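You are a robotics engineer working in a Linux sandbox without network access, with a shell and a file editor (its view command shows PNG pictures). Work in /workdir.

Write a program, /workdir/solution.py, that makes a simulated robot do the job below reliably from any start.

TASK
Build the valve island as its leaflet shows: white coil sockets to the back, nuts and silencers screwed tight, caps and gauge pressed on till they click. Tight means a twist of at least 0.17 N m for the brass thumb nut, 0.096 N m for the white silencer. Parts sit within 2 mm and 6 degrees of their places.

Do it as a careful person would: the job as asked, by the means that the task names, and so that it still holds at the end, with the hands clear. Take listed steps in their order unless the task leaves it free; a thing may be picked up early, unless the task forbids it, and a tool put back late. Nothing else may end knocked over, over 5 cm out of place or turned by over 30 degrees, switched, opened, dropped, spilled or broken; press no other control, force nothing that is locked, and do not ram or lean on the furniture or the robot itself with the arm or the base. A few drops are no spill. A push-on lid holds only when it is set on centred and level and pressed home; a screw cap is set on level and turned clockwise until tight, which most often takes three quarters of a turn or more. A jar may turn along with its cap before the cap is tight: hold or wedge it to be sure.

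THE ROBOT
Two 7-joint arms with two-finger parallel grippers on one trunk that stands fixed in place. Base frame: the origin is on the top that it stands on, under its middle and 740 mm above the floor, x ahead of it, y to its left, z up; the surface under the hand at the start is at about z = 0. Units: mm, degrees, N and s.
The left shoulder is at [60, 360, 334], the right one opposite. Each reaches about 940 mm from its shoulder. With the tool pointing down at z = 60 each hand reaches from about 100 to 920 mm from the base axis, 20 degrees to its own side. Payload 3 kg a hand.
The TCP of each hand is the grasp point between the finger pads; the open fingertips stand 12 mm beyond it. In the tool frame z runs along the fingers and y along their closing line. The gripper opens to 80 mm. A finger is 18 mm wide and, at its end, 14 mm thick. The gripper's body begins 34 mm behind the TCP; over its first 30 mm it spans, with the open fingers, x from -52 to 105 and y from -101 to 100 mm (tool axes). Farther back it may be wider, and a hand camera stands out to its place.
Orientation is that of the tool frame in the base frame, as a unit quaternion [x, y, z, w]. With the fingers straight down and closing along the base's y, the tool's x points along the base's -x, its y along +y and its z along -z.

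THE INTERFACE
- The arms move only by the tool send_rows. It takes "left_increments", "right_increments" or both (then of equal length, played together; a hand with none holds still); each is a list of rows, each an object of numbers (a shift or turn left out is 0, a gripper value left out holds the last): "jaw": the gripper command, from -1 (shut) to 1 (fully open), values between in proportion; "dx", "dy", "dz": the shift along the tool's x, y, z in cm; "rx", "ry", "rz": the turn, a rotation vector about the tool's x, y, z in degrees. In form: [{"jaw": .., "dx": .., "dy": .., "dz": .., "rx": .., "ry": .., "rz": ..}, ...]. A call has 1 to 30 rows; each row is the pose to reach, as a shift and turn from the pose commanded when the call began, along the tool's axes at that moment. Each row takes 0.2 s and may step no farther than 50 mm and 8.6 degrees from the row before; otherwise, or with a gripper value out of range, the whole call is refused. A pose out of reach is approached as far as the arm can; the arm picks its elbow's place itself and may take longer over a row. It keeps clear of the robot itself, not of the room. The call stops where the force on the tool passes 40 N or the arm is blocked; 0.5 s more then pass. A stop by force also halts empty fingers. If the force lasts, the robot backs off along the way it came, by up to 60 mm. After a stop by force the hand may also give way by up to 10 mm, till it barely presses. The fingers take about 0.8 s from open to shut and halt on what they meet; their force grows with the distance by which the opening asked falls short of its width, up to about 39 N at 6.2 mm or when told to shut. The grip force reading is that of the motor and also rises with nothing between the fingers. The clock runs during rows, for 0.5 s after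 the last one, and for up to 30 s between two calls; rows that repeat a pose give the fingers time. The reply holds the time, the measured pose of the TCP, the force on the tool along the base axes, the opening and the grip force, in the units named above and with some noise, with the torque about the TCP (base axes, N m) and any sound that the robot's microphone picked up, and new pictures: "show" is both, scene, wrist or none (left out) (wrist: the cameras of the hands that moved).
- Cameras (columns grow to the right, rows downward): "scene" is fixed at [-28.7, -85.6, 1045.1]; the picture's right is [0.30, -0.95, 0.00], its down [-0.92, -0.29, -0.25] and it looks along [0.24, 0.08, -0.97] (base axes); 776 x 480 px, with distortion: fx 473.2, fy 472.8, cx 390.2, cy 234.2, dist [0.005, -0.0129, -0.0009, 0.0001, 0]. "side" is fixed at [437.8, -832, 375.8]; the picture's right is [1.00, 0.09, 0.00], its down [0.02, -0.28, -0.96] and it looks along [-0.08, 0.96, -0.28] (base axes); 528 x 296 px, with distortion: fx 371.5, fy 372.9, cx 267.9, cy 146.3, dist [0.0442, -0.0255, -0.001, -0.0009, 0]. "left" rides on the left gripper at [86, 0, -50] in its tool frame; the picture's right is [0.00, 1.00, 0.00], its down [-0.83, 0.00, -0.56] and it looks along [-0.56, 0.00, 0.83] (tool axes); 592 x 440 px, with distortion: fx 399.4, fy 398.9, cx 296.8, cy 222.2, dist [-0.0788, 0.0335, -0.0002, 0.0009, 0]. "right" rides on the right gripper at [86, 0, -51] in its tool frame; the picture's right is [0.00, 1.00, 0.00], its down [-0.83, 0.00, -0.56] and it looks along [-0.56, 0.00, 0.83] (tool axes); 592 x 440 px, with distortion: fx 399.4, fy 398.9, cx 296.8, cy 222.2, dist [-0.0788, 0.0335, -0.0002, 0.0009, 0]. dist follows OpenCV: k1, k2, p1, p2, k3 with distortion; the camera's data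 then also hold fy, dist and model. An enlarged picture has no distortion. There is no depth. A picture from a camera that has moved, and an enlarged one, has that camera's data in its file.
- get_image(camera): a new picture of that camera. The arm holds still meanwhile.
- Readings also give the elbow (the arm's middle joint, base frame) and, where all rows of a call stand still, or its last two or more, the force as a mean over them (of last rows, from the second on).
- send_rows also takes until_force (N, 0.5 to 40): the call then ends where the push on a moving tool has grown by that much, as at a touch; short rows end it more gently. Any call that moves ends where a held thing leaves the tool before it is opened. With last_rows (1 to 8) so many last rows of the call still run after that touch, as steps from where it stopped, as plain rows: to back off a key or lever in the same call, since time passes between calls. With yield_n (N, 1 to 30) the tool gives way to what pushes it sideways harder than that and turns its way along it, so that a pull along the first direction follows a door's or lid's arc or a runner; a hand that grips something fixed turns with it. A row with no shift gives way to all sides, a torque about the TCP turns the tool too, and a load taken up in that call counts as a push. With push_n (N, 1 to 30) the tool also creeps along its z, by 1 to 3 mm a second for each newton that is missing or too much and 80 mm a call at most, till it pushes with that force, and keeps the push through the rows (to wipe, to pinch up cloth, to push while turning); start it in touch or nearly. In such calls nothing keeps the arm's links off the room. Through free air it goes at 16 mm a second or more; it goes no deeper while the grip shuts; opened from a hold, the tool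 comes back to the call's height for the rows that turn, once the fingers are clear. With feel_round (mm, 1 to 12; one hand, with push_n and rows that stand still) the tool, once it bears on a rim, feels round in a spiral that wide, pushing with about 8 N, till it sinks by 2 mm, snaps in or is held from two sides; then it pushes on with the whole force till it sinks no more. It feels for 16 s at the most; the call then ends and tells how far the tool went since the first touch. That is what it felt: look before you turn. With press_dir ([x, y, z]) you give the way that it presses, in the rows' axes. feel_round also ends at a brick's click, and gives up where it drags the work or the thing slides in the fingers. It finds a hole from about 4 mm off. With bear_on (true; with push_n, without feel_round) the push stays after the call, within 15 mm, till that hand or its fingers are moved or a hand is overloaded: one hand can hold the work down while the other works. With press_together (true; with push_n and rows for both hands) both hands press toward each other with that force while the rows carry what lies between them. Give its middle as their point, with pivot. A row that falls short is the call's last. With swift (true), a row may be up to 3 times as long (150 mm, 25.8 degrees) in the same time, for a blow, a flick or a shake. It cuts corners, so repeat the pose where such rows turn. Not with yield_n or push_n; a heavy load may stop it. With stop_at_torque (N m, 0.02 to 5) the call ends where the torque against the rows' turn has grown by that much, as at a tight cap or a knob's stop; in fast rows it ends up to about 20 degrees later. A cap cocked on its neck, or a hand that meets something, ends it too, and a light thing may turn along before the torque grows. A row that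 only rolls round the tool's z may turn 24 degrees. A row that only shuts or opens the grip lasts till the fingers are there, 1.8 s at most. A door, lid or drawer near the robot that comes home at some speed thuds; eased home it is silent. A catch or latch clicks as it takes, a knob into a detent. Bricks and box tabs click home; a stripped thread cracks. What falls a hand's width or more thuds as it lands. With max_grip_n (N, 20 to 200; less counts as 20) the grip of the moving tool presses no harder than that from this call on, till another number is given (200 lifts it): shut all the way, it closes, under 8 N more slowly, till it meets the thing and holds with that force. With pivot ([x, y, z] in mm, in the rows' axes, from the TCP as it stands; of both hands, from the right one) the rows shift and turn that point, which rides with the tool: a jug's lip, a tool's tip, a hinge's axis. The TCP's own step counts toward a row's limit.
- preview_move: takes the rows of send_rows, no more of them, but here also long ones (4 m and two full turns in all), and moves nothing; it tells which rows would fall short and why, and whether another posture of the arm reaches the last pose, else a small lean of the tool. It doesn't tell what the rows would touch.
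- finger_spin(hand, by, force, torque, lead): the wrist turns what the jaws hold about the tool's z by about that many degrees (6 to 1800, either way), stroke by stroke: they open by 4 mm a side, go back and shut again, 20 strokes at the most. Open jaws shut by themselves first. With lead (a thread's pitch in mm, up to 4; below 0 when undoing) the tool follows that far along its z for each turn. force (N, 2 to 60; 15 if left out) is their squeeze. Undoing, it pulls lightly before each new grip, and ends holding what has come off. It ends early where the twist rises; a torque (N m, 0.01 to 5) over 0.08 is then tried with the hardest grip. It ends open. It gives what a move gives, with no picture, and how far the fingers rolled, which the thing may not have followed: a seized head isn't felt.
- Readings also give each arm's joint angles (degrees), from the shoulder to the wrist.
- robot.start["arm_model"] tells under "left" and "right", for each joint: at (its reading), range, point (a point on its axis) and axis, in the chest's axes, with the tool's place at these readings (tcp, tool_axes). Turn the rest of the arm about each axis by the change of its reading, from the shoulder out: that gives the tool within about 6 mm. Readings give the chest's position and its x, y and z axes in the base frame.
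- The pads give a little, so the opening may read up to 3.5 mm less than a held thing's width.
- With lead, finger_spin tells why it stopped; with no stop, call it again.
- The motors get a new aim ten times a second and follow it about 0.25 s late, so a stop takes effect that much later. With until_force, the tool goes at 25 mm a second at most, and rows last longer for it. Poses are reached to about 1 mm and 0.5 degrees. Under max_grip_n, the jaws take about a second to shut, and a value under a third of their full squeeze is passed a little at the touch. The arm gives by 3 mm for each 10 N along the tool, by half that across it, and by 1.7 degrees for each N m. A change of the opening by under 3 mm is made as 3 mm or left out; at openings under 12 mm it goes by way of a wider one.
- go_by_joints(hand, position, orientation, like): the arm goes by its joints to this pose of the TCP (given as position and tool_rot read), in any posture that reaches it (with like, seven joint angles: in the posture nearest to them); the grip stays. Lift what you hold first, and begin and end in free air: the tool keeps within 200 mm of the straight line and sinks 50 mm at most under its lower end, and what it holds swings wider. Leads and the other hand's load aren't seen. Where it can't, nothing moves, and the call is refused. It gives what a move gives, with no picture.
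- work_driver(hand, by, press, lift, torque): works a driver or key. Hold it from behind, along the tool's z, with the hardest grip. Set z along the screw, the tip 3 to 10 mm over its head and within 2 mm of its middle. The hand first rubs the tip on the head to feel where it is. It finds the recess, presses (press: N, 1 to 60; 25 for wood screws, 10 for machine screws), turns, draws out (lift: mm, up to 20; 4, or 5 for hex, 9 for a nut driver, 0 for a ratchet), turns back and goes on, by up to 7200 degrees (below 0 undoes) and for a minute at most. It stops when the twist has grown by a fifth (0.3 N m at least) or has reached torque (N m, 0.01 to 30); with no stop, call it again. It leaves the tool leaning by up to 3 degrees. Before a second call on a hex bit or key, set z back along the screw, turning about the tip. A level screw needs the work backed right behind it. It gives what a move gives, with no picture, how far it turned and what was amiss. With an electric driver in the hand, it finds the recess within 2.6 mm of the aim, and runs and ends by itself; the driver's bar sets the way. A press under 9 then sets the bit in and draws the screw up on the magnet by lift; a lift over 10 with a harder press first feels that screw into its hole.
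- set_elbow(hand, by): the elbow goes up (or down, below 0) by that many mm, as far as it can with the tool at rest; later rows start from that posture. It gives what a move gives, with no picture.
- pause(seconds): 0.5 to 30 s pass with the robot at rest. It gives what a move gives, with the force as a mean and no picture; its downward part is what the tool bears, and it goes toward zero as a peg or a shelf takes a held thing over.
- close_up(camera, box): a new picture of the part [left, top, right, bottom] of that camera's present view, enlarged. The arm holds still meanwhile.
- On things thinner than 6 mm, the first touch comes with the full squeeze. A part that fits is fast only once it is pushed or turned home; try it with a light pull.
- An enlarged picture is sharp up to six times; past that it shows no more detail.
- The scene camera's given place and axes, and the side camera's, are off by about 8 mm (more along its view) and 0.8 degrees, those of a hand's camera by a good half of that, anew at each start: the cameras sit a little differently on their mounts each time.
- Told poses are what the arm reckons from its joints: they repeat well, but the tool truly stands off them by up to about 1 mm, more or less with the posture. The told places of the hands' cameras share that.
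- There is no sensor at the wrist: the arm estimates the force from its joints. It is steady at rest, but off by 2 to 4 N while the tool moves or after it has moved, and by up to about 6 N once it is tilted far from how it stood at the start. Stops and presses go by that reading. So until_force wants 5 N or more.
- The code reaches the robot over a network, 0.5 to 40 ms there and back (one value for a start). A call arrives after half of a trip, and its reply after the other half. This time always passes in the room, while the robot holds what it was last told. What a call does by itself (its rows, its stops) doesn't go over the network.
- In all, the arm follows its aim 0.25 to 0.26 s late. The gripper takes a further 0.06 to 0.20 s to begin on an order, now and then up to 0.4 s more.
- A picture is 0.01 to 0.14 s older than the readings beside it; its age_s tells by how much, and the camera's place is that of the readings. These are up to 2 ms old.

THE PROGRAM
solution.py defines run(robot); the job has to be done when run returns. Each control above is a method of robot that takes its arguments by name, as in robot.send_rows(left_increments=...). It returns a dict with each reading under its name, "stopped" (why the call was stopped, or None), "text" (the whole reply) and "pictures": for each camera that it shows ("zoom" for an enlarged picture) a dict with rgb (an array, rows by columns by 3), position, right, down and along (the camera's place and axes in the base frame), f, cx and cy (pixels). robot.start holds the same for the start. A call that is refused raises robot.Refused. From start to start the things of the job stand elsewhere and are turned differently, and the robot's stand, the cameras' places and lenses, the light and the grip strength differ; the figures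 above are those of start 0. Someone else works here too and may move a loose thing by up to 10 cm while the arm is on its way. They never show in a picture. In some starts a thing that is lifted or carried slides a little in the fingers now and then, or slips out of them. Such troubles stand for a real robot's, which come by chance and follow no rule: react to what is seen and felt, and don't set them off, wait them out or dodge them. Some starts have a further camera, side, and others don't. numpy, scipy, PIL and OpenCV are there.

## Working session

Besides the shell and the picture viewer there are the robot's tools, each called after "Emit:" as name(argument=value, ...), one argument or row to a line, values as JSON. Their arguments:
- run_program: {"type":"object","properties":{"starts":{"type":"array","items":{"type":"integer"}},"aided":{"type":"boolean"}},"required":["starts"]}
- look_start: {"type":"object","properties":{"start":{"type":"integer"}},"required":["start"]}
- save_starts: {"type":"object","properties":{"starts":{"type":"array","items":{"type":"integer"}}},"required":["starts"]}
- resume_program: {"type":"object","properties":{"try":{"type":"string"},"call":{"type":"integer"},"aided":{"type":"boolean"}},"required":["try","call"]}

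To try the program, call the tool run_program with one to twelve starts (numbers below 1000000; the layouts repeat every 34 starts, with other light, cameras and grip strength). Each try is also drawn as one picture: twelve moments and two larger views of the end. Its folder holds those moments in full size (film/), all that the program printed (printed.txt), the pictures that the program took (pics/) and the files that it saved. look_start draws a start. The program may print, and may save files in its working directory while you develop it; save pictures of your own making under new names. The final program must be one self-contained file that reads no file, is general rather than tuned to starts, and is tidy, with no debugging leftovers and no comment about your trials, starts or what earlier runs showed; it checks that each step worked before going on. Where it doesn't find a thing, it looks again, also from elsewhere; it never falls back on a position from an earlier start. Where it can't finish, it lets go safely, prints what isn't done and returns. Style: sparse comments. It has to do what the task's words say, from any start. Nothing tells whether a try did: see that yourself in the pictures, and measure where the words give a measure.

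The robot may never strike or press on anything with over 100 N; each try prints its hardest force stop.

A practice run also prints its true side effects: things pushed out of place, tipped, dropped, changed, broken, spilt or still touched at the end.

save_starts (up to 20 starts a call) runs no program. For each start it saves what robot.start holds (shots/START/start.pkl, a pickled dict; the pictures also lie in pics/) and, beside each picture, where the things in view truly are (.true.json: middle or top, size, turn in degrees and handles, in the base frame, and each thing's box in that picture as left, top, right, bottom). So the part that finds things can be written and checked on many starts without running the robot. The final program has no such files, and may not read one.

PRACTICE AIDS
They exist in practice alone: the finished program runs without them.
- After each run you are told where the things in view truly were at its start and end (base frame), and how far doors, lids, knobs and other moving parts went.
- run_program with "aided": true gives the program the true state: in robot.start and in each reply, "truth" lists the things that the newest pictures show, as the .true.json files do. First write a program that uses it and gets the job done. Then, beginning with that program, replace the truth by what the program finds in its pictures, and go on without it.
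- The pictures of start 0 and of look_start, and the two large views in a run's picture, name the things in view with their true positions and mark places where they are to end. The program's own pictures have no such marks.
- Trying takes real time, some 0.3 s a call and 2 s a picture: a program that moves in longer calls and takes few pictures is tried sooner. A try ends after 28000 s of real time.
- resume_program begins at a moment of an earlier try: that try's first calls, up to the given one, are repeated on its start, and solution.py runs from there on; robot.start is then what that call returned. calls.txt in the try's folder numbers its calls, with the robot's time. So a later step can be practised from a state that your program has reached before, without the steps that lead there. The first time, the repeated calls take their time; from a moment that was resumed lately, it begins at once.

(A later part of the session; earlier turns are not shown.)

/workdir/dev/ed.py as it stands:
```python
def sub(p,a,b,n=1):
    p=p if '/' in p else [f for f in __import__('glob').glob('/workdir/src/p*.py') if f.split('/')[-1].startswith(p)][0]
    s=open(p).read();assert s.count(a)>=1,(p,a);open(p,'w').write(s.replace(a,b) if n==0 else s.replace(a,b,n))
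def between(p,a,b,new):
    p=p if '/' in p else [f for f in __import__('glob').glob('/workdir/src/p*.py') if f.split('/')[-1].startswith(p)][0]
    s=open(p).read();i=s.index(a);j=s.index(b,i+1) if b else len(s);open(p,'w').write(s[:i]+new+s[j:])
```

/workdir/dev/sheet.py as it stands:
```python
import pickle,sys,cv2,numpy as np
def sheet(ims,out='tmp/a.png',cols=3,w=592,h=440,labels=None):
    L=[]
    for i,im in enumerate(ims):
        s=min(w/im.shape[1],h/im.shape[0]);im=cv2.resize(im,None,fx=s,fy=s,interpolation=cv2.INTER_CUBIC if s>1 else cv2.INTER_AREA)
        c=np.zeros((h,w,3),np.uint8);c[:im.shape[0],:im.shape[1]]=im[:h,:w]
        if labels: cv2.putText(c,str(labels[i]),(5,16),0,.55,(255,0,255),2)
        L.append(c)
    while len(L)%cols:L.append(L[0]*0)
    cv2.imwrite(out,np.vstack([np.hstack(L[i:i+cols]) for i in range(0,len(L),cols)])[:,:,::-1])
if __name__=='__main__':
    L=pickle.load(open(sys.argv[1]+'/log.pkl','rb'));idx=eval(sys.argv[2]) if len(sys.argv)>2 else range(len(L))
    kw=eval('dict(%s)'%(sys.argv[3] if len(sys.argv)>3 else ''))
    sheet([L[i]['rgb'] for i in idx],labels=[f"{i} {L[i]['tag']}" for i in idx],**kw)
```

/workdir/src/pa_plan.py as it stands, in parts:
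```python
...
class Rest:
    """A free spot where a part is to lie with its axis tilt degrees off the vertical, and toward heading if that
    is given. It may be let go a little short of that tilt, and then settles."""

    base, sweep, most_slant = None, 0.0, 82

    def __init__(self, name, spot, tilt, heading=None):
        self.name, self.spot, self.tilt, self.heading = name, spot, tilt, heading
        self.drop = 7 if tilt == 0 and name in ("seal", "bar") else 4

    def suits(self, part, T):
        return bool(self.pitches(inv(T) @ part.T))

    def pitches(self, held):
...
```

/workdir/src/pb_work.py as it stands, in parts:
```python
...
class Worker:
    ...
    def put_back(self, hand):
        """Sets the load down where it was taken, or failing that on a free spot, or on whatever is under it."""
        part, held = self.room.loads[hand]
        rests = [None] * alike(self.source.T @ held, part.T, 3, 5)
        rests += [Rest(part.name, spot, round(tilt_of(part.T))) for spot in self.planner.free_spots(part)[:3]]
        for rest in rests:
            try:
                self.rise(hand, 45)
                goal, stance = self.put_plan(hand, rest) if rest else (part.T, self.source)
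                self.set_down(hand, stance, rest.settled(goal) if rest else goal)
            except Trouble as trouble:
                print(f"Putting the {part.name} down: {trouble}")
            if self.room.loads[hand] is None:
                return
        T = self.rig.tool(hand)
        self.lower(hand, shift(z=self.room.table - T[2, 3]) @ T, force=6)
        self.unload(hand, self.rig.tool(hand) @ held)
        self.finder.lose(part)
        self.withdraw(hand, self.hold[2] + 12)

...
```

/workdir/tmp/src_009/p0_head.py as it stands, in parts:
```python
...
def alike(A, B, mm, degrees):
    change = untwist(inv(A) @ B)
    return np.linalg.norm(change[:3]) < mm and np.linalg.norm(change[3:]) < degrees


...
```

```bash
cd /workdir; cat src/p7_room.py src/p9_finder.py
```

```text
# ---------------------------------------------------------------- keeping clear

# Boxes in tool axes, as x, y and z ranges: body, back plate, camera, its bracket and the wrist.
BODY = np.array([[-23, 23, -101, 101, -58, -34], [-32, 32, -101, 101, -104, -58], [-52, -23, -25, 25, -90, -47],
                 [68, 96, -17, 17, -68, -32], [96, 105, -17, 17, -62, -40], [25, 70, -8, 8, -100, -58],
                 [-48, 48, -48, 48, -260, -104], [-32, 32, -92, 92, -150, -104]], float)
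BOX_CORNERS = np.array([[x, y, z] for x in (0, 1) for y in (2, 3) for z in (4, 5)])
WALL, WINDOW = 420.0, -810.0


def finger_boxes(opening):
    w = opening / 2
    one = np.array([[-9, 9, w, w + 14.5, -6, 12], [-10, 10, w, w + 21, -20, -6], [-11, 11, w, w + 28, -34, -20]])
    return np.vstack([one, one[:, [0, 1, 3, 2, 4, 5]] * (1, 1, -1, -1, 1, 1)])


def bounds(opening, load=None):
    """Boxes round the fingers, the rest of the hand, and a load that is given as a part and its pose there."""
    boxes = [finger_boxes(opening), BODY]
    if load:
        corners = apply(load[1], load[0].shape.corners)
        boxes.append(np.c_[corners.min(0), corners.max(0)].reshape(1, 6))
    return np.vstack(boxes)


class Room:
    """What stands on the bench, and ways for the arms to get about among it."""

    def __init__(self, rig):
        self.rig, self.things, self.island, self.table = rig, [], None, 0.0
        self.loads = dict.fromkeys(HANDS)
        self.parking, self.bases, self.slots = {}, {}, []
        for (hand, arm), side in zip(rig.arms.items(), (1, -1)):
            q = arm.postures(shift(320, 470 * side, 620) @ DOWN)
            self.parking[hand] = q[np.argmin(np.abs(q[:, [0, 2, 4]]).sum(1))]
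            self.bases[hand] = np.vstack([np.c_[arm.centres, arm.radii][:4], arm.foot])
        self.update()

    def update(self):
        """To be called when things have come, gone or moved."""
        clouds = [apply(t.T, t.shape.cloud) for t in self.things]
        self.cloud = np.vstack(clouds + [np.zeros((0, 3))])
        self.tree = cKDTree(self.cloud)
        self.tall = cKDTree(self.cloud[self.cloud[:, 2] > self.table + 60])

    def named(self, name):
        return [t for t in self.things if t.name == name]

    def others(self, *things):
        return [t for t in self.things if t not in things]

    def replace(self, old, new):
        self.things = self.others(*old) + list(new)
        self.update()

    def plane_gaps(self, points):
        gap = points[..., 2] - self.table
        if self.island is not None:
            local = apply(inv(self.island), points)
            gap = np.minimum(gap, np.minimum(WALL - local[..., 1], local[..., 0] - WINDOW))
        return gap

    def box_gaps(self, T, boxes, far=25.0):
        """Distances, up to far, from boxes in the axes of T to the things and to the table and walls."""
        corners = apply(T, boxes[:, BOX_CORNERS])
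        flat = self.plane_gaps(corners).min(1)
        low, high = corners.min((0, 1)) - far, corners.max((0, 1)) + far
        near = apply(inv(T), self.cloud[((self.cloud > low) & (self.cloud < high)).all(1)])
        gaps = np.full(len(boxes), far)
        for i, box in enumerate(boxes if len(near) else ()):
            out = np.maximum(box[::2] - near, near - box[1::2])
            out = out[out.max(1) < far]
            if len(out):
                gaps[i] = min(far, (np.linalg.norm(out.clip(0), axis=1) + out.max(1).clip(None, 0)).min())
        return gaps, flat

    def hand_gaps(self, T, opening):
        """The room round the fingers, round the rest of the hand, and under the fingertips."""
        gaps, flat = self.box_gaps(T, bounds(opening))
        return gaps[:6].min(), min(gaps[6:].min(), flat[6:].min()), flat[:6].min()

    def outward(self, T):
        """The level direction from the nearest of the mast and the arms' bases to T."""
        away = (T[:3, 3] - [0 * UP, *(arm.shoulder for arm in self.rig.arms.values())]) * (1, 1, 0)
        return unit(away[np.argmin(np.linalg.norm(away, axis=1))])

    def way_up(self, hand, q, T, boxes, least=45.0):
        """Two poses that lead from T to over the island, straight up and then, where the arm is cramped, outward;
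        and the posture at the second, if there is one."""
        low = apply(T, boxes[:, BOX_CORNERS])[..., 2].min()
        start, top = shift(z=least) @ T, shift(z=max(self.table + 130 - low, least)) @ T
        best, most = (start, top, None), -np.inf
        for aside in (0, 45, 90):
            high = shift(*aside * self.outward(T)) @ top
            way = np.linspace(start, high, 6)[1:] if aside else [high]
            if most < 15 and min(np.min(self.box_gaps(P, boxes)) for P in way) > 6:
                found = self.follow(hand, q, high)
                if found is not None and (spare := self.base_gaps(hand, found)[0]) > most:
                    best, most = (start, high, found), spare
        return best

    def base_gaps(self, hand, q):
        """By how much forearm and hand keep farther from the arms' bases than the robot itself insists on."""
        arm = self.rig.arms[hand]
        far = arm.link_of >= 3
        balls = arm.balls(q)[:, far]
        return np.min([ball_gap(balls, arm.radii[far], base[:, :3], base[:, 3]) - (35 if side == hand else 50)
                       for side, base in self.bases.items()], axis=0)

    def arm_gaps(self, hand, q, beside=None):
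        """The room round the arm's links in each posture, with the other arm parked or at beside."""
        arm, second = self.rig.arms[hand], self.rig.arms[other(hand)]
        balls = arm.balls(q)
        fixed = np.vstack([np.c_[second.balls(self.parking[other(hand)] if beside is None else beside)[0],
                                 second.radii], second.foot])
        gap = np.minimum(arm.own_gap(q, balls), ball_gap(balls, arm.radii, fixed[:, :3], fixed[:, 3]) - 10)
        links = (arm.link_of >= 2) & (arm.link_of <= 5)
        room = np.minimum(self.plane_gaps(balls[:, links]),
                          self.tall.query(balls[:, links], distance_upper_bound=150)[0]) - arm.radii[links]
        return np.minimum(gap, room.min(1) - 10)

    def postures(self, hand, T, least=0.0):
        """The postures that reach T with room to spare, and the cost of each, the cheapest first."""
        arm = self.rig.arms[hand]
        q = arm.postures(T, 6.0)
        if not len(q):
            return q, np.zeros(0)
        gap = self.arm_gaps(hand, q)
        cost = (12 * np.exp(-arm.slack(q) / 10) + 6 * np.exp(-(q[:, 3] - arm.limits[3, 0]) / 25)
                + 8 * np.exp(-gap.clip(0) / 20) + 5 * np.exp(-self.base_gaps(hand, q).clip(-30) / 18)
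                + (q[:, 2] / 60) ** 2 + (q[:, 4] / 70) ** 2 + 3 * (q[:, 5] < -10))
        order = [i for i in np.argsort(cost) if gap[i] > least]
        return q[order], cost[order]

    def follow(self, hand, q, T):
        """The posture for T that is nearest to q, if there is one close by."""
        found, cost = self.postures(hand, T)
        if len(found):
            change = np.linalg.norm(found - q, axis=1)
            best = np.argmin(change + 2 * cost)
            if change[best] < 70:
                return found[best]
        return None

    def leeway(self, hand, q):
        """For each posture, by how much the room round arm, hand and load passes what a swing needs."""
        boxes = bounds(self.rig.opening(hand), self.loads[hand])
        hands = np.array([np.min(self.box_gaps(T, boxes)) for T in self.rig.arms[hand].tools(q)])
        links = self.arm_gaps(hand, q, self.rig.joints(other(hand)))
        return np.array([hands - 18, links - 8, self.base_gaps(hand, q) - 10])

    def is_free(self, hand, a, b):
        q = np.linspace(a, b, int(np.abs(b - a).max() / 4) + 4)
        spare = self.leeway(hand, q)
        way = np.linalg.norm(np.diff(self.rig.arms[hand].tools(q)[:, :3, 3], axis=0), axis=1).cumsum()
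        way = np.r_[0, way]
        at_ends = np.minimum(spare[:, :1] + 0.1 * way, spare[:, -1:] + 0.1 * (way[-1] - way)) - 1
        return (spare >= np.minimum(0, at_ends)).all()

    def detours(self, hand, a, b):
        """Lists of postures to pass on the way from a to b, the shortest first."""
        arm = self.rig.arms[hand]
        yield []
        ends = [a, b]
        for lift, out in ((40, 0), (90, 0), (170, 0), (40, 60), (120, 110)):
            for i, q in enumerate((a, b)):
                T = arm.tools(q)[0]
                raised = self.follow(hand, q, shift(*out * self.outward(T) + lift * UP) @ T)
                ends[i] = ends[i] if raised is None else raised
            yield ends
        chance = np.random.default_rng(0)
        for attempt in range(60):
            middle = self.parking[hand] + chance.normal(0, 20, 7) * (attempt > 1)
            middle[6] = (a[6] + b[6]) / 2
            if arm.slack(middle) > 5:
                yield [middle] if attempt % 2 else [ends[0], middle, ends[1]]

    def route(self, hand, q, declined):
        """The stops on a free way to the posture q, with none of the hops that were declined."""
        start = self.rig.joints(hand)
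        for via in self.detours(hand, start, q):
            legs = [(a, b) for a, b in itertools.pairwise([start, *via, q]) if np.abs(b - a).max() > 0.5]
            stops = [p for a, b in legs for p in
                     np.linspace(a, b, int(np.abs((b - a) * (1, 1, 1, 1, 0.6, 0.8, 0.3)).max() / 50) + 2)[1:]]
            hops = [np.r_[hop] for hop in itertools.pairwise([start, *stops])]
            if all(np.abs(hop - old).max() > 8 for hop in hops for old in declined) \
                    and all(self.is_free(hand, a, b) for a, b in legs):
                return stops
        raise Trouble("there is no free way for the arm")

    def hop(self, hand, T, q):
        """One stretch of a way; False if the robot declines it."""
        rig = self.rig
        try:
            reply = rig.swing(hand, T, q)
        except Trouble:
            if not (alike(T, rig.tool(hand), 130, 45) and rig.can_glide(hand, T)):
                return False
            reply = rig.glide(hand, T, step=30)
        if reply["stopped"] or np.linalg.norm((rig.tool(hand) - T)[:3, 3]) > 8:
            raise Trouble("the arm was stopped on its way")
        return True

    def travel(self, hand, q, T=None):
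        """Swings the arm through free air to the posture q, which has the tool at T."""
        declined = []
        for _ in range(5):
            stops = self.route(hand, q, declined)
            for stop in stops:
                if not self.hop(hand, T if T is not None and stop is stops[-1] else
                                self.rig.arms[hand].tools(stop)[0], stop):
                    declined.append(np.r_[self.rig.joints(hand), stop])
                    break
            else:
                return
        raise Trouble("the robot declines all ways for the arm")

    def allows(self, hand, T):
        """Whether the robot itself counts this pose as clear of its body."""
        self.park(other(hand))
        fault = self.rig.preview(hand, [untwist(inv(self.rig.tool(hand)) @ T)])
        return not fault or "another posture" in fault

    def reach(self, hand, T):
        """Brings the tool to T, with the other arm parked."""
        q, cost = self.postures(hand, T)
        if not len(q):
            raise Trouble("out of reach")
        self.park(other(hand))
        self.travel(hand, q[np.argmin(cost + np.linalg.norm(q - self.rig.joints(hand), axis=1) / 60)], T)

    def park(self, hand, within=12):
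        if np.abs(self.rig.joints(hand) - self.parking[hand]).max() > within:
            self.travel(hand, self.parking[hand])


# ---------------------------------------------------------------- keeping track of the parts

class Finder:
    def __init__(self, survey):
        self.survey, self.room, self.rig = survey, survey.room, survey.rig
        self.lost, self.before = [], None

    def on_bench(self, points):
        local = apply(inv(self.room.island), points)
        clear = (points[:, 0] > -110) & (local[:, 1] < WALL) & (abs(local[:, 0]) < 600)
        for x, y, radius in [(0, 0, 50)] + [(*arm.shoulder[:2], 92) for arm in self.rig.arms.values()]:
            clear &= np.hypot(np.maximum(points[:, 0] - x, 0), points[:, 1] - y) > radius
        return clear

    def missing(self, name):
        held = [load[0] for load in self.room.loads.values() if load]
        return KINDS[name].count - sum(t.name == name for t in self.room.things + held)

    def supports(self, name, fallen):
        """The levels that a part may lie on, each with the thing that gives it."""
        room = self.room
        out = [(room.table, None)]
        if name in ("seal", "bar"):
            out = [(room.table + RAILS, None)] + out * fallen
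        if fallen and name != "holder":
            for support, height in (("manifold", 0), ("rack", 5), ("holder", 15)):
                out += [(t.T[2, 3] + height, t) for t in room.named(support)]
        return out

    def spot(self, views, name, fallen=False, near=None, radius=1e4):
        """What may be further parts of that name in these views, the best first."""
        room, found = self.room, []
        known = [t for t in room.things if t.name != "strangers" and not (t.name == "rack" and name == "bar")]
        for level, support in self.supports(name, fallen):
            def where(points):
                keep = self.on_bench(points)
                if near is not None:
                    keep &= np.linalg.norm((points - near)[:, :2], axis=1) < radius
                if support:
                    keep &= support.shape.depth(apply(inv(support.T), points * (1, 1, 0) + (level - 2) * UP)) < 10
                return keep

            if KINDS[name].patches:
                found += candidates(views, name, known, level, where, fallen, max(1, self.missing(name)))
            else:
                found += find_drilled(views, name, known, level, where)
        for holder in room.named("holder") if name in IN_HOLDER else ():
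            for x in (-60.3, 0, 60.3):
                there = Thing(name, holder.T @ shift(x, 0, 15) @ IN_HOLDER[name])
                found.append(self.refit(views, there, (1, 1, 0.5 if name == "silencer" else 4, 0.01, 0.01, 30)))
        found = [t for t in found if not any(overlap(t, k) for k in room.named(name))]
        return sorted(found, key=lambda t: -t.score)

    def refit(self, views, thing, free=ON_TABLE, slack=2.0, aside=None):
        """The thing as the best of these views have it, if it is within about slack of where it was."""
        others, best = posed(self.room.others(thing, aside)), Thing(thing.name, thing.T, 0.0)
        top = thing.centre + UP * (apply(thing.T, thing.shape.corners)[:, 2].max() - thing.centre[2])
        views = best_views(views, top, others) if len(views) > 1 else views
        spins = (0, 20, 40) if thing.name == "silencer" and tilt_of(thing.T) < 30 else (0,)
        for spin in spins if views else ():
            scale = max(1.0, views[0].focal[0] / np.linalg.norm(views[0].eye - top))
            T = fit(views, thing.shape, thing.T @ turn("z", spin), others, free,
                    spreads=np.geomspace(slack * scale, 1, 5))
            best = max(best, Thing(thing.name, T, rate(views, thing.shape, T, others)), key=lambda t: t.score)
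        return best

    def accept(self, thing):
        room = self.room
        room.replace([], [thing])
        if thing.name == "bar" and abs(thing.T[2, 3] - room.table - RAILS) < 1:
            back = thing.T @ turn("z", 0 if thing.T[:3, 1] @ room.island[:3, 1] > 0 else 180)
            room.replace(room.named("rack"), [Thing("rack", back @ shift(0, -72, -RAILS))])

    def convincing(self, thing):
        return thing.score > (0.5 if "black" in KINDS[thing.name].patches else LIKELY)

    def take_stock(self):
        room, views = self.room, self.survey.views
        room.replace(room.named("leaflet"), [find_leaflet(views, room.island, (-380, -100)),
                                             find_leaflet(views, room.island, (440, 520))])
        doubts = {}
        for name in KINDS:
            for thing in self.spot(views, name):
                if self.missing(name) and not any(overlap(thing, t) for t in room.named(name)):
                    if self.convincing(thing):
                        self.accept(thing)
                    else:
                        doubts.setdefault(name, thing.centre)
        for name in KINDS:
            while self.missing(name) and self.search(name, doubts.pop(name, None), fallen=False):
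                pass
        room.slots = [seal.T for seal in room.named("seal")]
        room.replace([], find_strangers(views, room.island, room.things))
        self.before = self.survey.overview(), posed(room.things)

    def close_look(self, point, earlier=()):
        """A near view of that point, from a hand that has an easy way to it and from another side than earlier."""
        room, rig, options = self.room, self.rig, []
        for hand, yaw, slant in itertools.product(HANDS, range(0, 360, 30), (10, 30)):
            T = rig.gaze(hand, point, yaw, 240, slant)
            q, cost = room.postures(hand, T, 10)
            eye = (T @ rig.cameras[hand].mount)[:3, 3]
            if len(q) and min(room.hand_gaps(T, 80)) > 20:
                blocked = any(t.shape.hides(apply(inv(t.T), [point + 15 * UP]), apply(inv(t.T), eye))[0]
                              for t in room.things if np.linalg.norm(t.centre - point) > 10)
                again = any(unit(view.eye - point) @ unit(eye - point) > 0.8 for view in earlier)
                way = np.abs(q[0] - rig.joints(hand)).max() / 40
                options.append((cost[0] + 10 * blocked + 10 * again + way, hand, T, q[0]))
        for _, hand, T, q in sorted(options, key=lambda o: o[0])[:4]:
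            try:
                return self.survey.look_from(hand, q, T)
            except Trouble:
                continue
        return None

    def changes(self):
        """Places where the scene camera shows a change since the stocktaking that no known move explains."""
        (old, then), new, now = self.before, self.survey.overview(), posed(self.room.things)
        change = np.log(new.smooth + 8) - np.log(old.smooth + 8)
        change = np.linalg.norm(change - np.median(change, axis=(0, 1)), axis=2) > 0.3
        rows, cols = np.nonzero(cv2.morphologyEx(np.uint8(change), cv2.MORPH_OPEN, np.ones((3, 3))))
        pixels, out = np.c_[cols, rows], []
        moved = [apply(T, shape.cloud) for first, second in ((then, now), (now, then)) for shape, T in first
                 if not any(s is shape and alike(T, S, 4, 180) for s, S in second)]
        if len(pixels):
            points = new.on_level(pixels, self.room.table + 12)
            apart = cKDTree(new.project(np.vstack(moved + [[0, 0, 0]]))).query(pixels)[0]
            keep = self.on_bench(points) & (apart > 4) & ~new.hidden(points)
            points = points[keep]
            while len(points) > 5 and len(out) < 4:
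                out.append(points[np.argmax(cKDTree(points).query_ball_point(points, 15, return_length=True))])
                points = points[np.linalg.norm(points - out[-1], axis=1) > 80]
        return out

    def leads(self, name, near, fallen):
        """Places where a part of that name may be: near, then where something has changed, then by wide views."""
        spots, views = self.survey.spots, []
        wanted = np.ones(len(spots))
        if near is None:
            for view in self.survey.views:
                wanted[self.survey.visible(view, spots)] *= 0.6
        else:
            yield np.r_[near[:2], self.room.table + 15]
            wanted += 60 * np.exp(-0.5 * (np.linalg.norm(spots - near, axis=1) / 70) ** 2)
        if self.before:
            yield from self.changes()
        for _ in range(8):
            views.append(self.survey.next_view(wanted))
            hints = [t for lying in {False, fallen} for t in self.spot(views[-2:], name, lying) if t.score > 0.33]
            yield from (t.centre for t in sorted(hints, key=lambda t: -t.score)[:2])

    def inspect(self, name, point, fallen):
        """The part of that name that lies near that point; in doubt it is looked at from a second side."""
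        views, radius = [], 110
        for _ in range(2):
            if (view := self.close_look(point, views)) is None:
                break
            views.append(view)
            self.refresh(view, point)
            found = self.spot(views, name, fallen, point, radius)
            if not found or found[0].score < 0.25:
                break
            best = found[0]
            if len(views) > 1 and best.score < SURE and fallen:
                leaning = self.refit(views, best, (5, 5, 5, 10, 10, 10), 3.0)
                best = leaning if leaning.score > best.score + 0.1 else best
            if best.score > 0.68 or (len(views) > 1 and self.convincing(best)):
                return best
            point, radius = best.centre, 45
        return None

    def search(self, name, near=None, fallen=True):
        """Looks about until a further part of that name is found."""
        tried = []
        try:
            for point in self.leads(name, near, fallen):
                if all(np.linalg.norm(point - p) > 20 for p in tried):
                    tried.append(point)
                    if found := self.inspect(name, point, fallen):
                        self.accept(found)
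                        return found
        except Trouble as trouble:
            print(f"Looking for the {name}: {trouble}")
        return None

    def lose(self, thing):
        self.room.replace([thing], [])
        self.lost.append(thing)

    def refresh(self, view, point, but=None):
        """Brings the loose things round that point up to date from a near view; those not there are lost."""
        room = self.room
        for thing in room.others(but):
            if thing.loose and np.linalg.norm(thing.centre - point) < 130 \
                    and Outline(view, thing.shape, thing.T, posed(room.others(thing))).share > 0.7:
                seen = self.refit([view], thing, slack=3.0)
                if self.convincing(seen):
                    thing.T, thing.score = seen.T, seen.score
                elif seen.score < 0.15 and not thing.steady:
                    self.lose(thing)
        room.update()

    def confirm(self, view, part):
        """Makes sure from a near view that the part and its neighbours are where they are thought to be."""
        seen = self.refit([view], part, slack=3.0)
        if self.convincing(seen) or (seen.score > 0.33 and alike(seen.T, part.T, 2.5, 5)):
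            part.T, part.score = seen.T, seen.score
        elif part.steady or part.attached:
            part.steady = False
        else:
            self.lose(part)
        self.refresh(view, part.centre, part)
        if self.lost:
            raise Trouble(f"the {self.lost[0].name} is not where it was")

    def find_lost(self):
        while self.lost:
            self.lost.sort(key=lambda t: t.name != "holder")
            thing = self.lost.pop(0)
            if self.missing(thing.name) and (found := self.search(thing.name, thing.centre)):
                found.steady = np.linalg.norm(found.centre - thing.centre) < 3

    def in_hand(self, view, part, held, hold):
        """The pose of the load in the tool's axes as this view has it, and how well that is borne out."""
        shape, T, others = part.shape, view.tool @ held, posed(self.room.things)
        axes = turn("z", line_yaw(view.tool[:3, 1]))[:3, :3]
        spin = 4 if hold[1] is None and KINDS[part.name].period != ROUND else 0.3
        grip = pose(apply(T, hold[0]), axes)

        def settle(start, free, spin):
            found = fit([view], shape, start, others, (*free, spin), axes, (5, 4, 3, 2, 1.5, 1), pivot=hold[0])
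            return rate([view], shape, found, others), found

        score, best = settle(T, (0.5, 0.3, 0.3, 0.3, 0.8), spin)
        margin = 0.06
        for pitch in (0, -7, 7, -16, 16):
            start = grip @ turn("y", pitch) @ inv(grip) @ T
            _, start = best_slide(view, shape, start, np.arange(-10, 7, 0.4)[:, None] * UP, 0.5, others)
            slid = settle(start, (2, 0.3, 2, 1.5, 3), max(spin, 1.5))
            if slid[0] > max(score + margin, 0.5):
                (score, best), margin = slid, 0.02
            if score > 0.7:
                break
        if score < 0.3:
            spins = range(0, 360, 10) if spin > 1 else [0]
            about = shift(*hold[0])
            starts = [best_slide(view, shape, grip @ turn("y", pitch) @ inv(grip) @ T @ about @ turn("z", a) @ inv(about),
                                 np.arange(-32, 7, 1.0)[:, None] * UP, 1.5, others)
                      for a in spins for pitch in (0, -12, 12, -25, 25)]
            for _, start in sorted(starts, key=lambda s: -s[0])[:6]:
                slid = settle(start, (3, 0.3, 3, 1.5, 6), 6)
                if slid[0] > max(score, 0.5):
                    score, best = slid
        return (inv(view.tool) @ best if score > 0.3 else held), score

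    def drift(self, view, berth, load=()):
        """What takes the berth from where it is thought to be to where this view has it."""
        base = berth.base
        group = [t for t in self.room.things if t.fitted and base.name == "manifold"]
        others = posed(self.room.others(base, *group)) + list(load)
        free = (1, 1, 0.25, 0.03, 0.03, 0.25) if base.name == "manifold" else (3, 3, 0.25, 0.03, 0.03, 2)
        T = fit([view], base.shape, base.T, others, free, spreads=(4, 3, 2, 1.5, 1), riders=posed(group))
        return T @ inv(base.T)

    def at_berth(self, view, part, berth):
        """The part that was set on the berth, as this view has it."""
        drift = self.drift(view, berth, [(part.shape, part.T)])
        home, spin = drift @ part.T, 0.01 if KINDS[part.name].period == ROUND and part.name != "silencer" else 5
        _, high = best_slide(view, part.shape, home, np.arange(0, berth.entry + 1, 0.4)[:, None] * UP, 0.5,
                             posed(self.room.others(part)))
        seen, raised = (self.refit([view], Thing(part.name, T), (0.5, 0.5, 2, 2, 2, spin), aside=part)
                        for T in (home, high))
        seen = raised if raised.score > seen.score + 0.1 else seen
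        return Thing(part.name, inv(drift) @ seen.T, seen.score)
```

```bash
cd /workdir/dev; python3 - <<'E'
from ed import *
sub('pb','rests = [None] * alike(self.source.T @ held, part.T, 3, 5)','rests = [None] if alike(self.source.T @ held, part.T, 3, 5) else []')
E
cat mock.py t6.py; echo; tail -20 ../tmp/m/0/dbg.txt | cut -c1-220; echo ----; grep -n "TROUBLE\|verify" ../tmp/m/4/dbg.txt | cut -c1-200 | head -30; cat ../tmp/m4.txt
```

```text
"""Kinematic stand-in for the robot with a flat-shaded renderer, for catching logic errors offline."""
from lib import *
RGB={None:(150,150,140),'black':(40,40,37),'white':(190,188,175),'orange':(184,103,47),'red':(136,48,40),'green':(49,106,69),'blue':(50,80,127),'brass':(135,100,45),'yellow':(169,137,32)}
ALIAS={'orange seal plate':'seal','black blanking block':'block','clamp bar':'bar','solenoid coil':'coil','brass thumb nut':'nut','yellow coil cap':'cap'}
def truth_pose(t):
    n=ALIAS.get(t['name'],t['name']);R=turn('z',t['yaw'])
    return n,shift(*t['centre'])@R@shift(*-SHAPES[n].middle)
def faces(solid):
    if not hasattr(solid,'F'):
        solid.F=[]
        for p in solid.planes:
            c=solid.corners[abs(solid.corners@p[:3]+p[3])<2e-3];c=np.unique(c.round(4),axis=0)
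            if len(c)<3: continue
            a=unit(c[0]-c.mean(0));b=np.cross(p[:3],a);d=c-c.mean(0);solid.F.append((c[np.argsort(np.arctan2(d@b,d@a))],p[:3]))
    return solid.F
def render(view,items,island,rng):
    K=2;H,W=view.height*K,view.width*K
    if not hasattr(view.camera,'rays'):
        g=np.stack(np.meshgrid((np.arange(W)+.5)/K-.5,(np.arange(H)+.5)/K-.5),-1).reshape(-1,1,2)
        xy=cv2.undistortPoints((g-view.centre)/view.focal,np.eye(3),view.dist).reshape(H,W,2);view.camera.rays=np.dstack([xy,np.ones((H,W))]).astype(np.float32)
    F=view.frame;r=view.camera.rays@F[:3,:3].T.astype(np.float32);eye=F[:3,3]
    z=np.where(r[...,2]<-1e-3,-eye[2]/np.minimum(r[...,2],-1e-3),1e4).astype(np.float32)
    B=inv(island);p=(r*z[...,None]+eye.astype(np.float32))@B[:2,:3].T.astype(np.float32)+B[:2,3].astype(np.float32)
    im=np.empty((H,W,3),np.float32);im[:]=(150,145,125)
    im[(abs(p[...,0])<405)&(p[...,1]>-115)&(p[...,1]<420)]=(78,86,88);im[(p[...,0]>425)&(p[...,1]>-115)&(p[...,1]<420)]=(90,100,68)
    def poly(X,n,col,bias=0):
        if (apply(inv(F),X)[:,2]<8).any() or n@(eye-X[0])<=0: return
        X=np.vstack([np.linspace(a,b,int(np.linalg.norm(b-a)/15)+1,endpoint=False) for a,b in zip(X,np.roll(X,-1,0))])
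        uv=(view.project(X)+.5)*K-.5;lo=np.maximum(np.floor(uv.min(0)),0).astype(int);hi=np.minimum(np.ceil(uv.max(0))+1,(W,H)).astype(int)
        if (hi<=lo).any(): return
        m=np.zeros((hi[1]-lo[1],hi[0]-lo[0]),np.uint8);cv2.fillPoly(m,[((uv-lo)*16).round().astype(np.int32)],1,shift=4)
        S=np.s_[lo[1]:hi[1],lo[0]:hi[0]];d=(n@(X[0]-eye))/np.minimum(r[S]@n.astype(np.float32),-1e-4)-bias
        m=(m>0)&(d<z[S]);z[S][m]=d[m];im[S][m]=col
    for name,shape,T in items:
        c=apply(T,shape.middle)
        if shape.radius<60 and not view.inside(view.project(c),-150): continue
        for s in shape.solids:
            col=np.array(RGB[s.colour]if name not in('leaflet','finger','rack') else {'leaflet':(200,198,185),'finger':(45,42,40),'rack':(120,120,110)}[name],float)
            for c,n in faces(s):
                n=T[:3,:3]@n;poly(apply(T,c),n,col*(.72+.28*n[2]+.12*n[1]+.06*n[0]))
        h=shape.edges[shape.edge_tones==1]
        for k in range(0,len(h)-15,16): poly(apply(T,h[k:k+16,0]),T[:3,:3]@h[k,2],(14,14,14),.6)
    im=cv2.GaussianBlur(cv2.resize(im,(view.width,view.height),interpolation=cv2.INTER_AREA),(0,0),.7)
    return np.clip(im+rng.normal(0,1.5,im.shape),0,255).astype(np.uint8)
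class Mock:
    class Refused(Exception): pass
    def __init__(s,n,extra=None):
        s.start=start(n);s.A=arms(n);s.rng=np.random.default_rng(n);s.t=0;s.n=0;s.pics=0
        s.q={h:np.array(s.start[h+'_joint angles']) for h in HANDS};s.T={h:s.A[h].tools(s.q[h])[0] for h in HANDS};s.op=dict.fromkeys(HANDS,80.);s.held=dict.fromkeys(HANDS)
        M=pickle.load(open('/workdir/tmp/Ms.pkl','rb'))[n] if n!=4 else shift(290,420,0)
        s.M=shift(290,M[1,3],28)@turn('z',-90);s.things=[Thing('manifold',s.M),Thing('fittings',s.M),Thing('leaflet',s.M@shift(0,215,-28)),Thing('leaflet',s.M@shift(691,213,-28))]
        s.things+=[Thing(*truth_pose(t)) for t in things(n)]
        S=[t for t in s.things if t.name=='seal'];s.things.append(Thing('rack',shift(*np.mean([t.T[:2,3] for t in S],0),0)@turn('z',yaw_of(S[0].T))))
        def free(name,R,box):
            for i in range(999):
                t=Thing(name,s.M@shift(s.rng.uniform(*box[:2]),s.rng.uniform(*box[2:]),-28)@turn('z',s.rng.uniform(-30,30) if name=='holder' else s.rng.uniform(0,360))@R);t.T=resting(t.shape,t.T,0)
                if t.T[0,3]>110 and all(o.shape.depth(apply(inv(o.T)@t.T,t.shape.cloud)).min()>4 for o in s.things): s.things.append(t);return t
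        H=free('holder',np.eye(4),(200,300,60,190));free('gauge',np.eye(4),(250,400,-100,280))
        for i in range(3-sum(t.name=='cap' for t in s.things)): free('cap',np.eye(4),(0,400,-150,200))
        free('silencer',KINDS['silencer'].fallen[0],(-100,250,-150,190))
        if n%2: free('silencer',KINDS['silencer'].fallen[0],(-100,250,-150,190))
        else: s.things.append(Thing('silencer',H.T@shift(z=15)))
        s.cam={}
        for h in HANDS:
            v=View(s.start['pictures'][h],Camera());v.camera.fix=twist(s.rng.normal(0,1,6)*(4,4,4,.4,.4,.4))
            T=pose(s.start[h+'_position'],Rotation.from_quat(s.start[h+'_tool_rot']).as_matrix());s.cam[h]=(v,inv(T)@v.told)
        os.makedirs('pics',exist_ok=True);os.system('rm -f pics/*')
        for c,p in s.start['pictures'].items(): cv2.imwrite('pics/0000_%s.png'%c,p['rgb'][:,:,::-1]);json.dump({},open('pics/0000_%s.json'%c,'w'))
        s.hits=[];s.slips=list(extra or [])
    def reply(s,dt=0,stopped=None,**k):
        s.t+=dt;s.n+=1;r=dict(time_s=s.t,stopped=stopped,text='',pictures={},**k)
        for h in HANDS:
            r.update({h+'_position':s.T[h][:3,3].tolist(),h+'_tool_rot':Rotation.from_matrix(s.T[h][:3,:3]).as_quat().tolist(),h+'_joint angles':s.q[h].tolist(),h+'_opening':s.op[h],h+'_gripper_force':40. if s.held[h] else 0.,h+'_wrist_force':[0,0,0],h+'_wrist_torque':[0,0,0]})
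        return r
    def put(s,h,T,like):
        q=s.A[h].postures(T,1.,.2)
        if not len(q): return False
        s.q[h]=q[np.argmin(np.linalg.norm(q-like,axis=1))];s.T[h]=T
        if s.held[h]:
            t=s.held[h][0];z=t.T[2,3];t.T=T@s.held[h][1]
            if z<60<t.T[2,3] and t.name in s.slips:
                s.slips.remove(t.name);F=[np.eye(4)]*(t.name not in IN_HOLDER)+KINDS[t.name].fallen;s.held[h]=None;s.op[h]=0.;c=t.centre
                for i in range(999):
                    t.T=Rest(t.name,np.r_[c[:2]+s.rng.normal(0,25,2),0],0).lay(turn('z',s.rng.uniform(0,360))@F[s.rng.integers(len(F))]) if i==0 else shift(*c[:2]+s.rng.normal(0,25,2)-t.centre[:2])@t.T
                    if all(o is t or o.shape.depth(apply(inv(o.T)@t.T,t.shape.cloud)).min()>2 for o in s.things): break
                _dbg('  MOCK drop',t.name,t.centre.round(),round(tilt_of(t.T)))
        return True
    def go_by_joints(s,hand,position,orientation,like):
        q=s.q[hand]
        if not s.put(hand,pose(position,Rotation.from_quat(orientation).as_matrix()),np.array(like)): raise s.Refused('no posture')
        return s.reply(.8+abs(q-s.q[hand]).max()/50)
    def preview_move(s,**k): return {'text':''}
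    def get_image(s,camera):
        r=s.shoot(camera);p=r['pictures'][camera];f='pics/%04d_%s.'%(s.n,camera)
        cv2.imwrite(f+'png',p['rgb'][:,:,::-1]);json.dump({'position':list(map(float,p['position']))},open(f+'json','w'));return r
    def shoot(s,camera):
        if camera=='scene':
            if 'scene' not in s.cam: s.cam['scene']=View(s.start['pictures']['scene'],Camera())
            r=s.reply();r['pictures']={'scene':{**s.start['pictures']['scene'],'rgb':render(s.cam['scene'],[(t.name,t.shape,t.T) for t in s.things],s.M,s.rng)}};return r
        v,m=s.cam[camera];v.told=s.T[camera]@m;v.locate();s.pics+=1
        items=[(t.name,t.shape,t.T) for t in s.things]+[('finger',SHAPES['finger'],s.T[camera]@turn('z',a)@shift(y=s.op[camera]/2+1)) for a in(0,180)]
        p=dict(s.start['pictures'][camera]);p.update(rgb=render(v,items,s.M,s.rng),position=v.told[:3,3],right=v.told[:3,0],down=v.told[:3,1],along=v.told[:3,2])
        r=s.reply();r['pictures']={camera:p};return r
    def pause(s,seconds): return s.reply(seconds)
    def hit(s,h,what):
        T=s.T[h];B=np.vstack([finger_boxes(s.op[h]+1.5),BODY])
        for t in s.things:
            if s.held[h] and t is s.held[h][0]: continue
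            if np.linalg.norm(t.centre-T[:3,3])>t.shape.radius+300: continue
            p=apply(inv(T)@t.T,t.shape.cloud)
            for i,b in enumerate(B):
                if (np.maximum(b[::2]-p,p-b[1::2]).max(1)<-.5).any(): s.hits.append((s.n,what,t.name,i));return
    def grip(s,h,w):
        T=s.T[h]
        if s.held[h] and w>s.op[h]:
            t=s.held[h][0];s.held[h]=None
            if tilt_of(t.T)<6:
                lv=[z for z in (0,15,18,28,33,65,73,93) if -13<t.T[2,3]-z<8]
                t.T=shift(*t.T[:2,3],min(lv,key=lambda z:abs(t.T[2,3]-z-(5 if t.name=='seal' else 1))) if lv else t.T[2,3])@turn('z',yaw_of(t.T))
            else:
                tl=min([0]+[tilt_of(R) for R in KINDS[t.name].fallen],key=lambda a:abs(a-tilt_of(t.T)));t.T=Rest(t.name,np.r_[t.centre[:2],0],tl).settled(t.T)
        elif not s.held[h] and w<s.op[h]:
            for t in s.things:
                if t.name not in KINDS: continue
                p=apply(inv(T)@t.T,t.shape.cloud);p=p[(abs(p[:,0])<9)&(p[:,2]<12)&(p[:,2]>-8)&(abs(p[:,1])<s.op[h]/2+1)]
                if len(p) and np.ptp(p[:,1])>w:
                    s.held[h]=(t,shift(y=-(p[:,1].max()+p[:,1].min())/2)@inv(T)@t.T);w=np.ptp(p[:,1])-.8;break
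        s.op[h]=w
    def send_rows(s,left_increments=None,right_increments=None,**k):
        h,rows=('left',left_increments) if left_increments else ('right',right_increments);T0=s.T[h];assert len(rows)<=30
        last=np.zeros(6)
        for i,r in enumerate(rows):
            v=np.array([r.get(x,0) for x in ROW_KEYS])*(10,10,10,1,1,1);d=untwist(inv(twist(last))@twist(v));last=v
            if np.linalg.norm(d[:3])>50 or np.linalg.norm(d[3:])>(24.01 if np.linalg.norm(d[:5])<1e-6 else 8.6): raise s.Refused('row too long')
            if (i%5==4 or i==len(rows)-1) and v.any():
                if not s.put(h,T0@twist(v),s.q[h]): s.hits.append((s.n,'short'))
            if 'jaw' in r: s.grip(h,40*(r['jaw']+1))
        press=k.get('until_force',0)>10
        if press: s.put(h,T0,s.q[h])
        s.hit(h,'rows');return s.reply(.2*len(rows)+.5,heard='snap' if press else None)
    def finger_spin(s,hand,by,**k):
        if s.held[hand]: s.grip(hand,s.op[hand]+8)
        t=min([t for t in s.things if t.name in('nut','silencer')],key=lambda t:np.linalg.norm(t.centre-s.T[hand][:3,3]));t.T[2,3]=28 if t.name=='silencer' else 73
        r=s.reply(3,'the twist');r['fingers rolled']=2;return r
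"""Whole program on the mock."""
from mock import *
os.makedirs('/workdir/tmp/m',exist_ok=True)
exec(compile(open('/workdir/dev/logwrap.py').read(),'logwrap','exec'))
for n in eval(sys.argv[1]):
    d=f'/workdir/tmp/m/{n}';os.makedirs(d,exist_ok=True);os.chdir(d);os.system('rm -f dbg.txt states.pkl')
    import mock;mock._dbg=_dbg;m=Mock(n,sys.argv[2:]);run(m);print(n,'calls',m.n,'pics',m.pics,'t',round(m.t),'hits',m.hits[:8],flush=True)

263   confirm [-0.02 -0.17 -0.34] 0.91
271   in_hand [ 0.32  0.3  -0.44 -0.07 -0.09 -0.14] 0.94 op [66.0, 7.603511586826937]
271   drift [ 0.16  0.03 -0.15 -0.03]
273   peck -0.5
276   drift [ 0.1  -0.01 -0.05 -0.07]
276   verify [ 0.21 -0.    0.02  0.01 -0.23 -0.14] 0.9
276 STEP green valve t 273.36
352  plan right at [162. 233.  35.] tilt 0 slant 20 20 w 9 23 lift 0.0 0.0 cost 21.66 to manifold 
358   confirm [ 0.56 -0.11 -0.02] 0.93
369   in_hand [ 0.39  0.17 -0.47  0.13 -0.02 -0.02] 0.98 op [66.0, 8.050844673237236]
369   drift [ 0.22 -0.02 -0.2   0.  ]
371   peck -0.5
374   drift [ 0.14 -0.08 -0.09 -0.01]
374   verify [ 0.07  0.05  0.13 -0.03 -0.11  0.05] 0.96
374 STEP bar t 308.65
374  plan right at [429. 283.  18.] tilt 0 slant 0 0 w 16 30 lift 0.0 0.0 cost 7.38 to manifold 
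383   confirm [-0.05 -0.13  0.01] 0.98
392   in_hand [ 0.   -0.32 -8.66 -0.29  0.42 -0.01] 0.55 op [66.0, 15.204576397609937]
392   drift [ 0.08  0.05 -0.12 -0.01]
393   TROUBLE no way to set the bar down
----
8:77   verify [ 0.12 -0.    0.07 -0.26  0.52  0.43] 0.96
16:102   verify [-0.04  0.07  0.19  0.46  0.19  0.07] 0.88
24:128   TROUBLE the seal is not home
31:160   verify [-0.01 -0.07  0.21 -0.31 -0.04  0.4 ] 0.96
39:191   verify [ 0.07  0.03  0.49  0.22 -0.54  0.12] 0.98
47:217   verify [-0.02  0.01  0.61  0.05  0.05 -0.01] 0.98
55:280   verify [-0.1   0.1   0.04 -0.01  0.03 -0.  ] 0.92
63:300   verify [-0.23  0.05  0.07  0.03  0.21  0.02] 0.89
71:372   verify [0.04 0.18 0.11 0.13 0.04 0.11] 0.92
seal: the seal is not home
ched and (plan := way(part, berth)):
                                      ~~~^^^^^^^^^^^^^
  File "/workdir/src/pa_plan.py", line 291, in approach
    plan = self.upright(part, berth)
  File "/workdir/src/pa_plan.py", line 284, in upright
    return next((plan for plan in plans if self.leads_on(plan, self.plan, berth)), None)
  File "/workdir/src/pa_plan.py", line 284, in <genexpr>
    return next((plan for plan in plans if self.leads_on(plan, self.plan, berth)), None)
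                                  ^^^^^
  File "/workdir/src/pa_plan.py", line 281, in <genexpr>
    plans = filter(None, (self.plan(part, stand) for stand in self.stands(part, berth)))
                          ~~~~~~~~~^^^^^^^^^^^^^
  File "/workdir/src/pa_plan.py", line 226, in plan
    in_place = berth.fastened and berth.has(part)
               ^^^^^^^^^^^^^^
AttributeError: 'Rest' object has no attribute 'fastened'

wall 101 cpu 101
4 calls 250 pics 43 t 355 hits []
```

```bash
cd /workdir/dev; python3 - <<'E'
from ed import *
sub('pa','''    base, sweep, most_slant = None, 0.0, 82
''','''    base, sweep, most_slant, fastened = None, 0.0, 82, False
''')
E
sed -n 17,31p ../tmp/m/4/dbg.txt | cut -c1-200; cat lib.py | sed -n 1,200p
```

```text
102 STEP seal t 132.92
103  plan left at [269. 660.  17.] tilt 0 slant 30 30 w 52 66 lift 0.0 7.0 cost 25.47 to manifold 
114   confirm [ 0.26  0.22 -0.08] 0.76
123   in_hand [ 0.2   0.08 -0.17  0.02 -0.26 -0.01] 0.99 op [51.216735437566676, 80.0]
123   drift [-0.14 -0.06  0.   -0.03]
125   peck 8.0
128   drift [-0.12 -0.06 -0.04 -0.  ]
128   TROUBLE the seal is not home
137  plan right at [290. 403.  36.] tilt 0 slant 10 10 w 52 66 lift 0.0 5.0 cost 24.61 to manifold 
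146   confirm [ 0.07 -0.03 -0.19] 0.96
155   in_hand [ 0.09  0.01  0.11 -0.09 -0.38  0.01] 0.99 op [66.0, 51.2440855626199]
155   drift [ 0.03  0.07 -0.11  0.06]
157   peck 4.0
160   drift [0.05 0.02 0.04 0.02]
160   verify [-0.01 -0.07  0.21 -0.31 -0.04  0.4 ] 0.96
import os;os.environ['OMP_NUM_THREADS']=os.environ['OPENBLAS_NUM_THREADS']='1'
import sys,pickle,json,time,glob
sys.path.insert(0,'/workdir/dev')
for _f in sorted(glob.glob('/workdir/src/p*.py')): exec(compile(open(_f).read(),_f,'exec'))
from sheet import sheet
np.set_printoptions(precision=2,suppress=True,linewidth=200)
def start(s): return pickle.load(open(f'/workdir/shots/{s}/start.pkl','rb'))
def things(s):
    seen={}
    for f in glob.glob(f'/workdir/shots/{s}/pics/*.true.json'):
        for t in json.load(open(f))['things']: seen[(t['name'],tuple(t['centre']))]=t
    return list(seen.values())
def arms(s=0):
    d=start(s);c=pose(d['chest position'],np.array(d['chest axes']).T)
    return {h:Arm(d['arm_model'][h],c) for h in HANDS}
def views_of(run,cams=None):
    cams=cams or {}
    out=[]
    for p in pickle.load(open(f'/workdir/runs/{run}/log.pkl','rb')):
        v=View(p,cams.setdefault(p['cam'],Camera()));v.p=p;out.append(v)
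    return out
def overlay(view,items,z=4,pad=12,others=(),box=None):
    O=[Outline(view,s,T,[*others,*[x for x in items if x[1] is not T]]) for s,T in items]
    uv=np.vstack([o.uv for o in O]+[np.zeros((0,2))])
    if box is None:
        if len(uv)==0: return view.rgb
        lo=np.maximum(uv.min(0)-pad,0).astype(int);hi=np.minimum(uv.max(0)+pad,(view.width,view.height)).astype(int)
    else: lo,hi=np.maximum(np.array(box[:2]),0).astype(int),np.array(box[2:]).astype(int)
    im=cv2.resize(view.rgb[lo[1]:hi[1],lo[0]:hi[0]],None,fx=z,fy=z,interpolation=cv2.INTER_CUBIC)
    for p in uv: cv2.circle(im,tuple((((p-lo+.5)*z-.5)*8).astype(int).tolist()),int(8*max(1,z/4)),(255,0,255),-1,cv2.LINE_AA,3)
    return im
def calls(run):
    out=[]
    with open(f'/workdir/runs/{run}/calls.pkl','rb') as f:
        while True:
            try: out.append(pickle.load(f))
            except Exception: break
    files=sorted(glob.glob(f'/workdir/runs/{run}/pics/*.png'));used={}
    for name,args,reply,dt in out:
        for cam,p in reply.get('pictures',{}).items():
            mine=[x for x in files if x.endswith(f'_{cam}.png')]
            k=used.get(cam,0)
            while k<len(mine) and np.abs(np.array(json.load(open(mine[k][:-3]+'json'))['position'] if json.load(open(mine[k][:-3]+'json')).get('position') else p['position'])-p['position']).max()>.2: k+=1
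            if k<len(mine): p['file']=mine[k]
            used[cam]=k+1
    return out
def loaded(reply):
    r=dict(reply)
    if 'pictures' in r: r['pictures']={c:{**p,'rgb':cv2.imread(p['file'])[:,:,::-1].copy()} for c,p in r['pictures'].items() if 'file' in p}
    return r
class Replay:
    """Feeds the logged replies back, whatever is asked, as long as the controls match."""
    class Refused(Exception): pass
    def __init__(s,run): s.log=calls(run);s.start=loaded(s.log[0][2]);s.i=0
    def __getattr__(s,name):
        def f(**k):
            s.i+=1
            if s.i>=len(s.log) or s.log[s.i][0]!=name: raise EOFError(f'replay differs at {s.i}: {name}')
            if 'refused' in s.log[s.i][2]: raise s.Refused(s.log[s.i][2]['refused'])
            return loaded(s.log[s.i][2])
        return f
def run_views(run,upto=10**9):
    """The rig and the hand views of a run, without replaying its logic."""
    R=Replay(run);rig=Rig(R);vs=[]
    for i,(name,args,reply,dt) in enumerate(R.log[1:upto],1):
        if name=='get_image' and args['camera'] in HANDS and 'refused' not in reply:
            R.i=i-1;v=rig.look(args['camera']);v.call=i;v.hand=args['camera'];v.opening=rig.opening(v.hand);v.q=rig.joints(v.hand);vs.append(v)
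        elif name!='get_image': rig.state.update({k:x for k,x in reply.items() if k!='pictures'})
    return rig,vs
def surveyed(run,upto=10**9):
    """A Survey as it stands after the cameras are settled, from a run's pictures."""
    import os
    rig,vs=run_views(run,upto);room=Room(rig);sv=Survey(room);f=f'/workdir/runs/{run}/sight.pkl'
    if os.path.exists(f): Ts=pickle.load(open(f,'rb'))
    else: Ts=[sight_manifold(v) for v in vs];pickle.dump(Ts,open(f,'wb'))
    sv.views=vs;sv.sightings=[(v,T) for v,T in zip(vs,Ts) if T is not None]
    T=shift(*np.median([T[:2,3] for v,T in sv.sightings],0),28)@turn('z',-90)
    room.things=[Thing('manifold',T),Thing('fittings',T)];sv.set_island(T);sv.settle_cameras()
    return sv
def states(d):
    out=[]
    with open(d+'/states.pkl','rb') as f:
        while True:
            try: out.append(pickle.load(f))
            except Exception: return out
def restore(room,st):
    def th(name,T,score,fitted,solids):
        shape=None
        if solids: shape=Shape([Solid([(c[c[:,2]==z,:2],z) for z in np.unique(c[:,2])]) for c in solids],(),3.)
        t=Thing(name,T,score,shape);t.fitted=fitted;return t
    room.island=st['island'];room.table=room.island[2,3]-DECK;room.things=[th(*t) for t in st['things']];room.update()
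    room.loads={h:l and (th(*l[0]),l[1]) for h,l in st['loads'].items()}
    for h,(fix,mat,err,*more) in st['cams'].items():
        c=room.rig.cameras[h];c.fix,c.mat,c.arm.errors=fix,mat,np.r_[err,0,0,0][:10]
        if more: c.mount,c.offset=more
class Past:
    """A logged run: at(n) gives the room as it stood at picture call n, with that view."""
    def __init__(s,run):
        s.R=Replay(run);s.S=states(f'/workdir/runs/{run}');s.rig=Rig(s.R);s.room=Room(s.rig);s.sv=Survey(s.room);s.F=Finder(s.sv)
        s.pics=[i for i,c in enumerate(s.R.log) if c[0]=='get_image']
    def at(s,n):
        s.rig.state=dict(s.R.start)
        for name,args,reply,dt in s.R.log[1:n+1]: s.rig.state.update({k:x for k,x in reply.items() if k!='pictures'})
        st=[x for x in s.S if x['n']<n or (x['n']==n and x['tag']=='step')];restore(s.room,st[-1])
        if s.R.log[n][0]=='get_image':
            s.R.i=n-1;h=s.R.log[n][1]['camera'];v=Rig.look(s.rig,h);v.hand=h;v.call=n;return v
def save(name,ims,cols=3,w=None):
    H=max(i.shape[0] for i in ims);W=max(i.shape[1] for i in ims);rows=-(-len(ims)//cols)
    out=np.zeros((rows*H,cols*W,3),np.uint8)
    for k,i in enumerate(ims): out[k//cols*H:k//cols*H+i.shape[0],k%cols*W:k%cols*W+i.shape[1]]=i
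    if w and out.shape[1]>w: out=cv2.resize(out,None,fx=w/out.shape[1],fy=w/out.shape[1],interpolation=cv2.INTER_AREA)
    cv2.imwrite(f'/workdir/tmp/{name}.png',out[:,:,::-1])
def marked(view,shape,T,others=(),size=330,r=None):
    """Crop with edge points, green where borne out."""
    o=Outline(view,shape,T,others,3.);c=view.project(apply(T,shape.middle));r=r or int(shape.radius*view.focal[0]/np.linalg.norm(view.eye-apply(T,shape.middle)))+8;z=size/(2*r)
    M=np.float32([[z,0,(r-c[0])*z],[0,z,(r-c[1])*z]]);im=cv2.warpAffine(view.rgb,M,(size,size),flags=cv2.INTER_CUBIC)
    if o.count:
        off,m=o.peaks(1.5);g=np.exp(-.5*off**2)*np.minimum(m/.6,1)
        for p,x in zip(o.uv,g): cv2.circle(im,tuple(((M@np.r_[p,1])*8).astype(int).tolist()),10,(int(255*(1-x)),int(255*x),0),-1,cv2.LINE_AA,3)
    cv2.putText(im,'%.2f f%.2f'%(rate([view],shape,T,others),tone_fill(view,shape,T,others)),(3,16),0,.55,(255,255,0),1)
    return im
```

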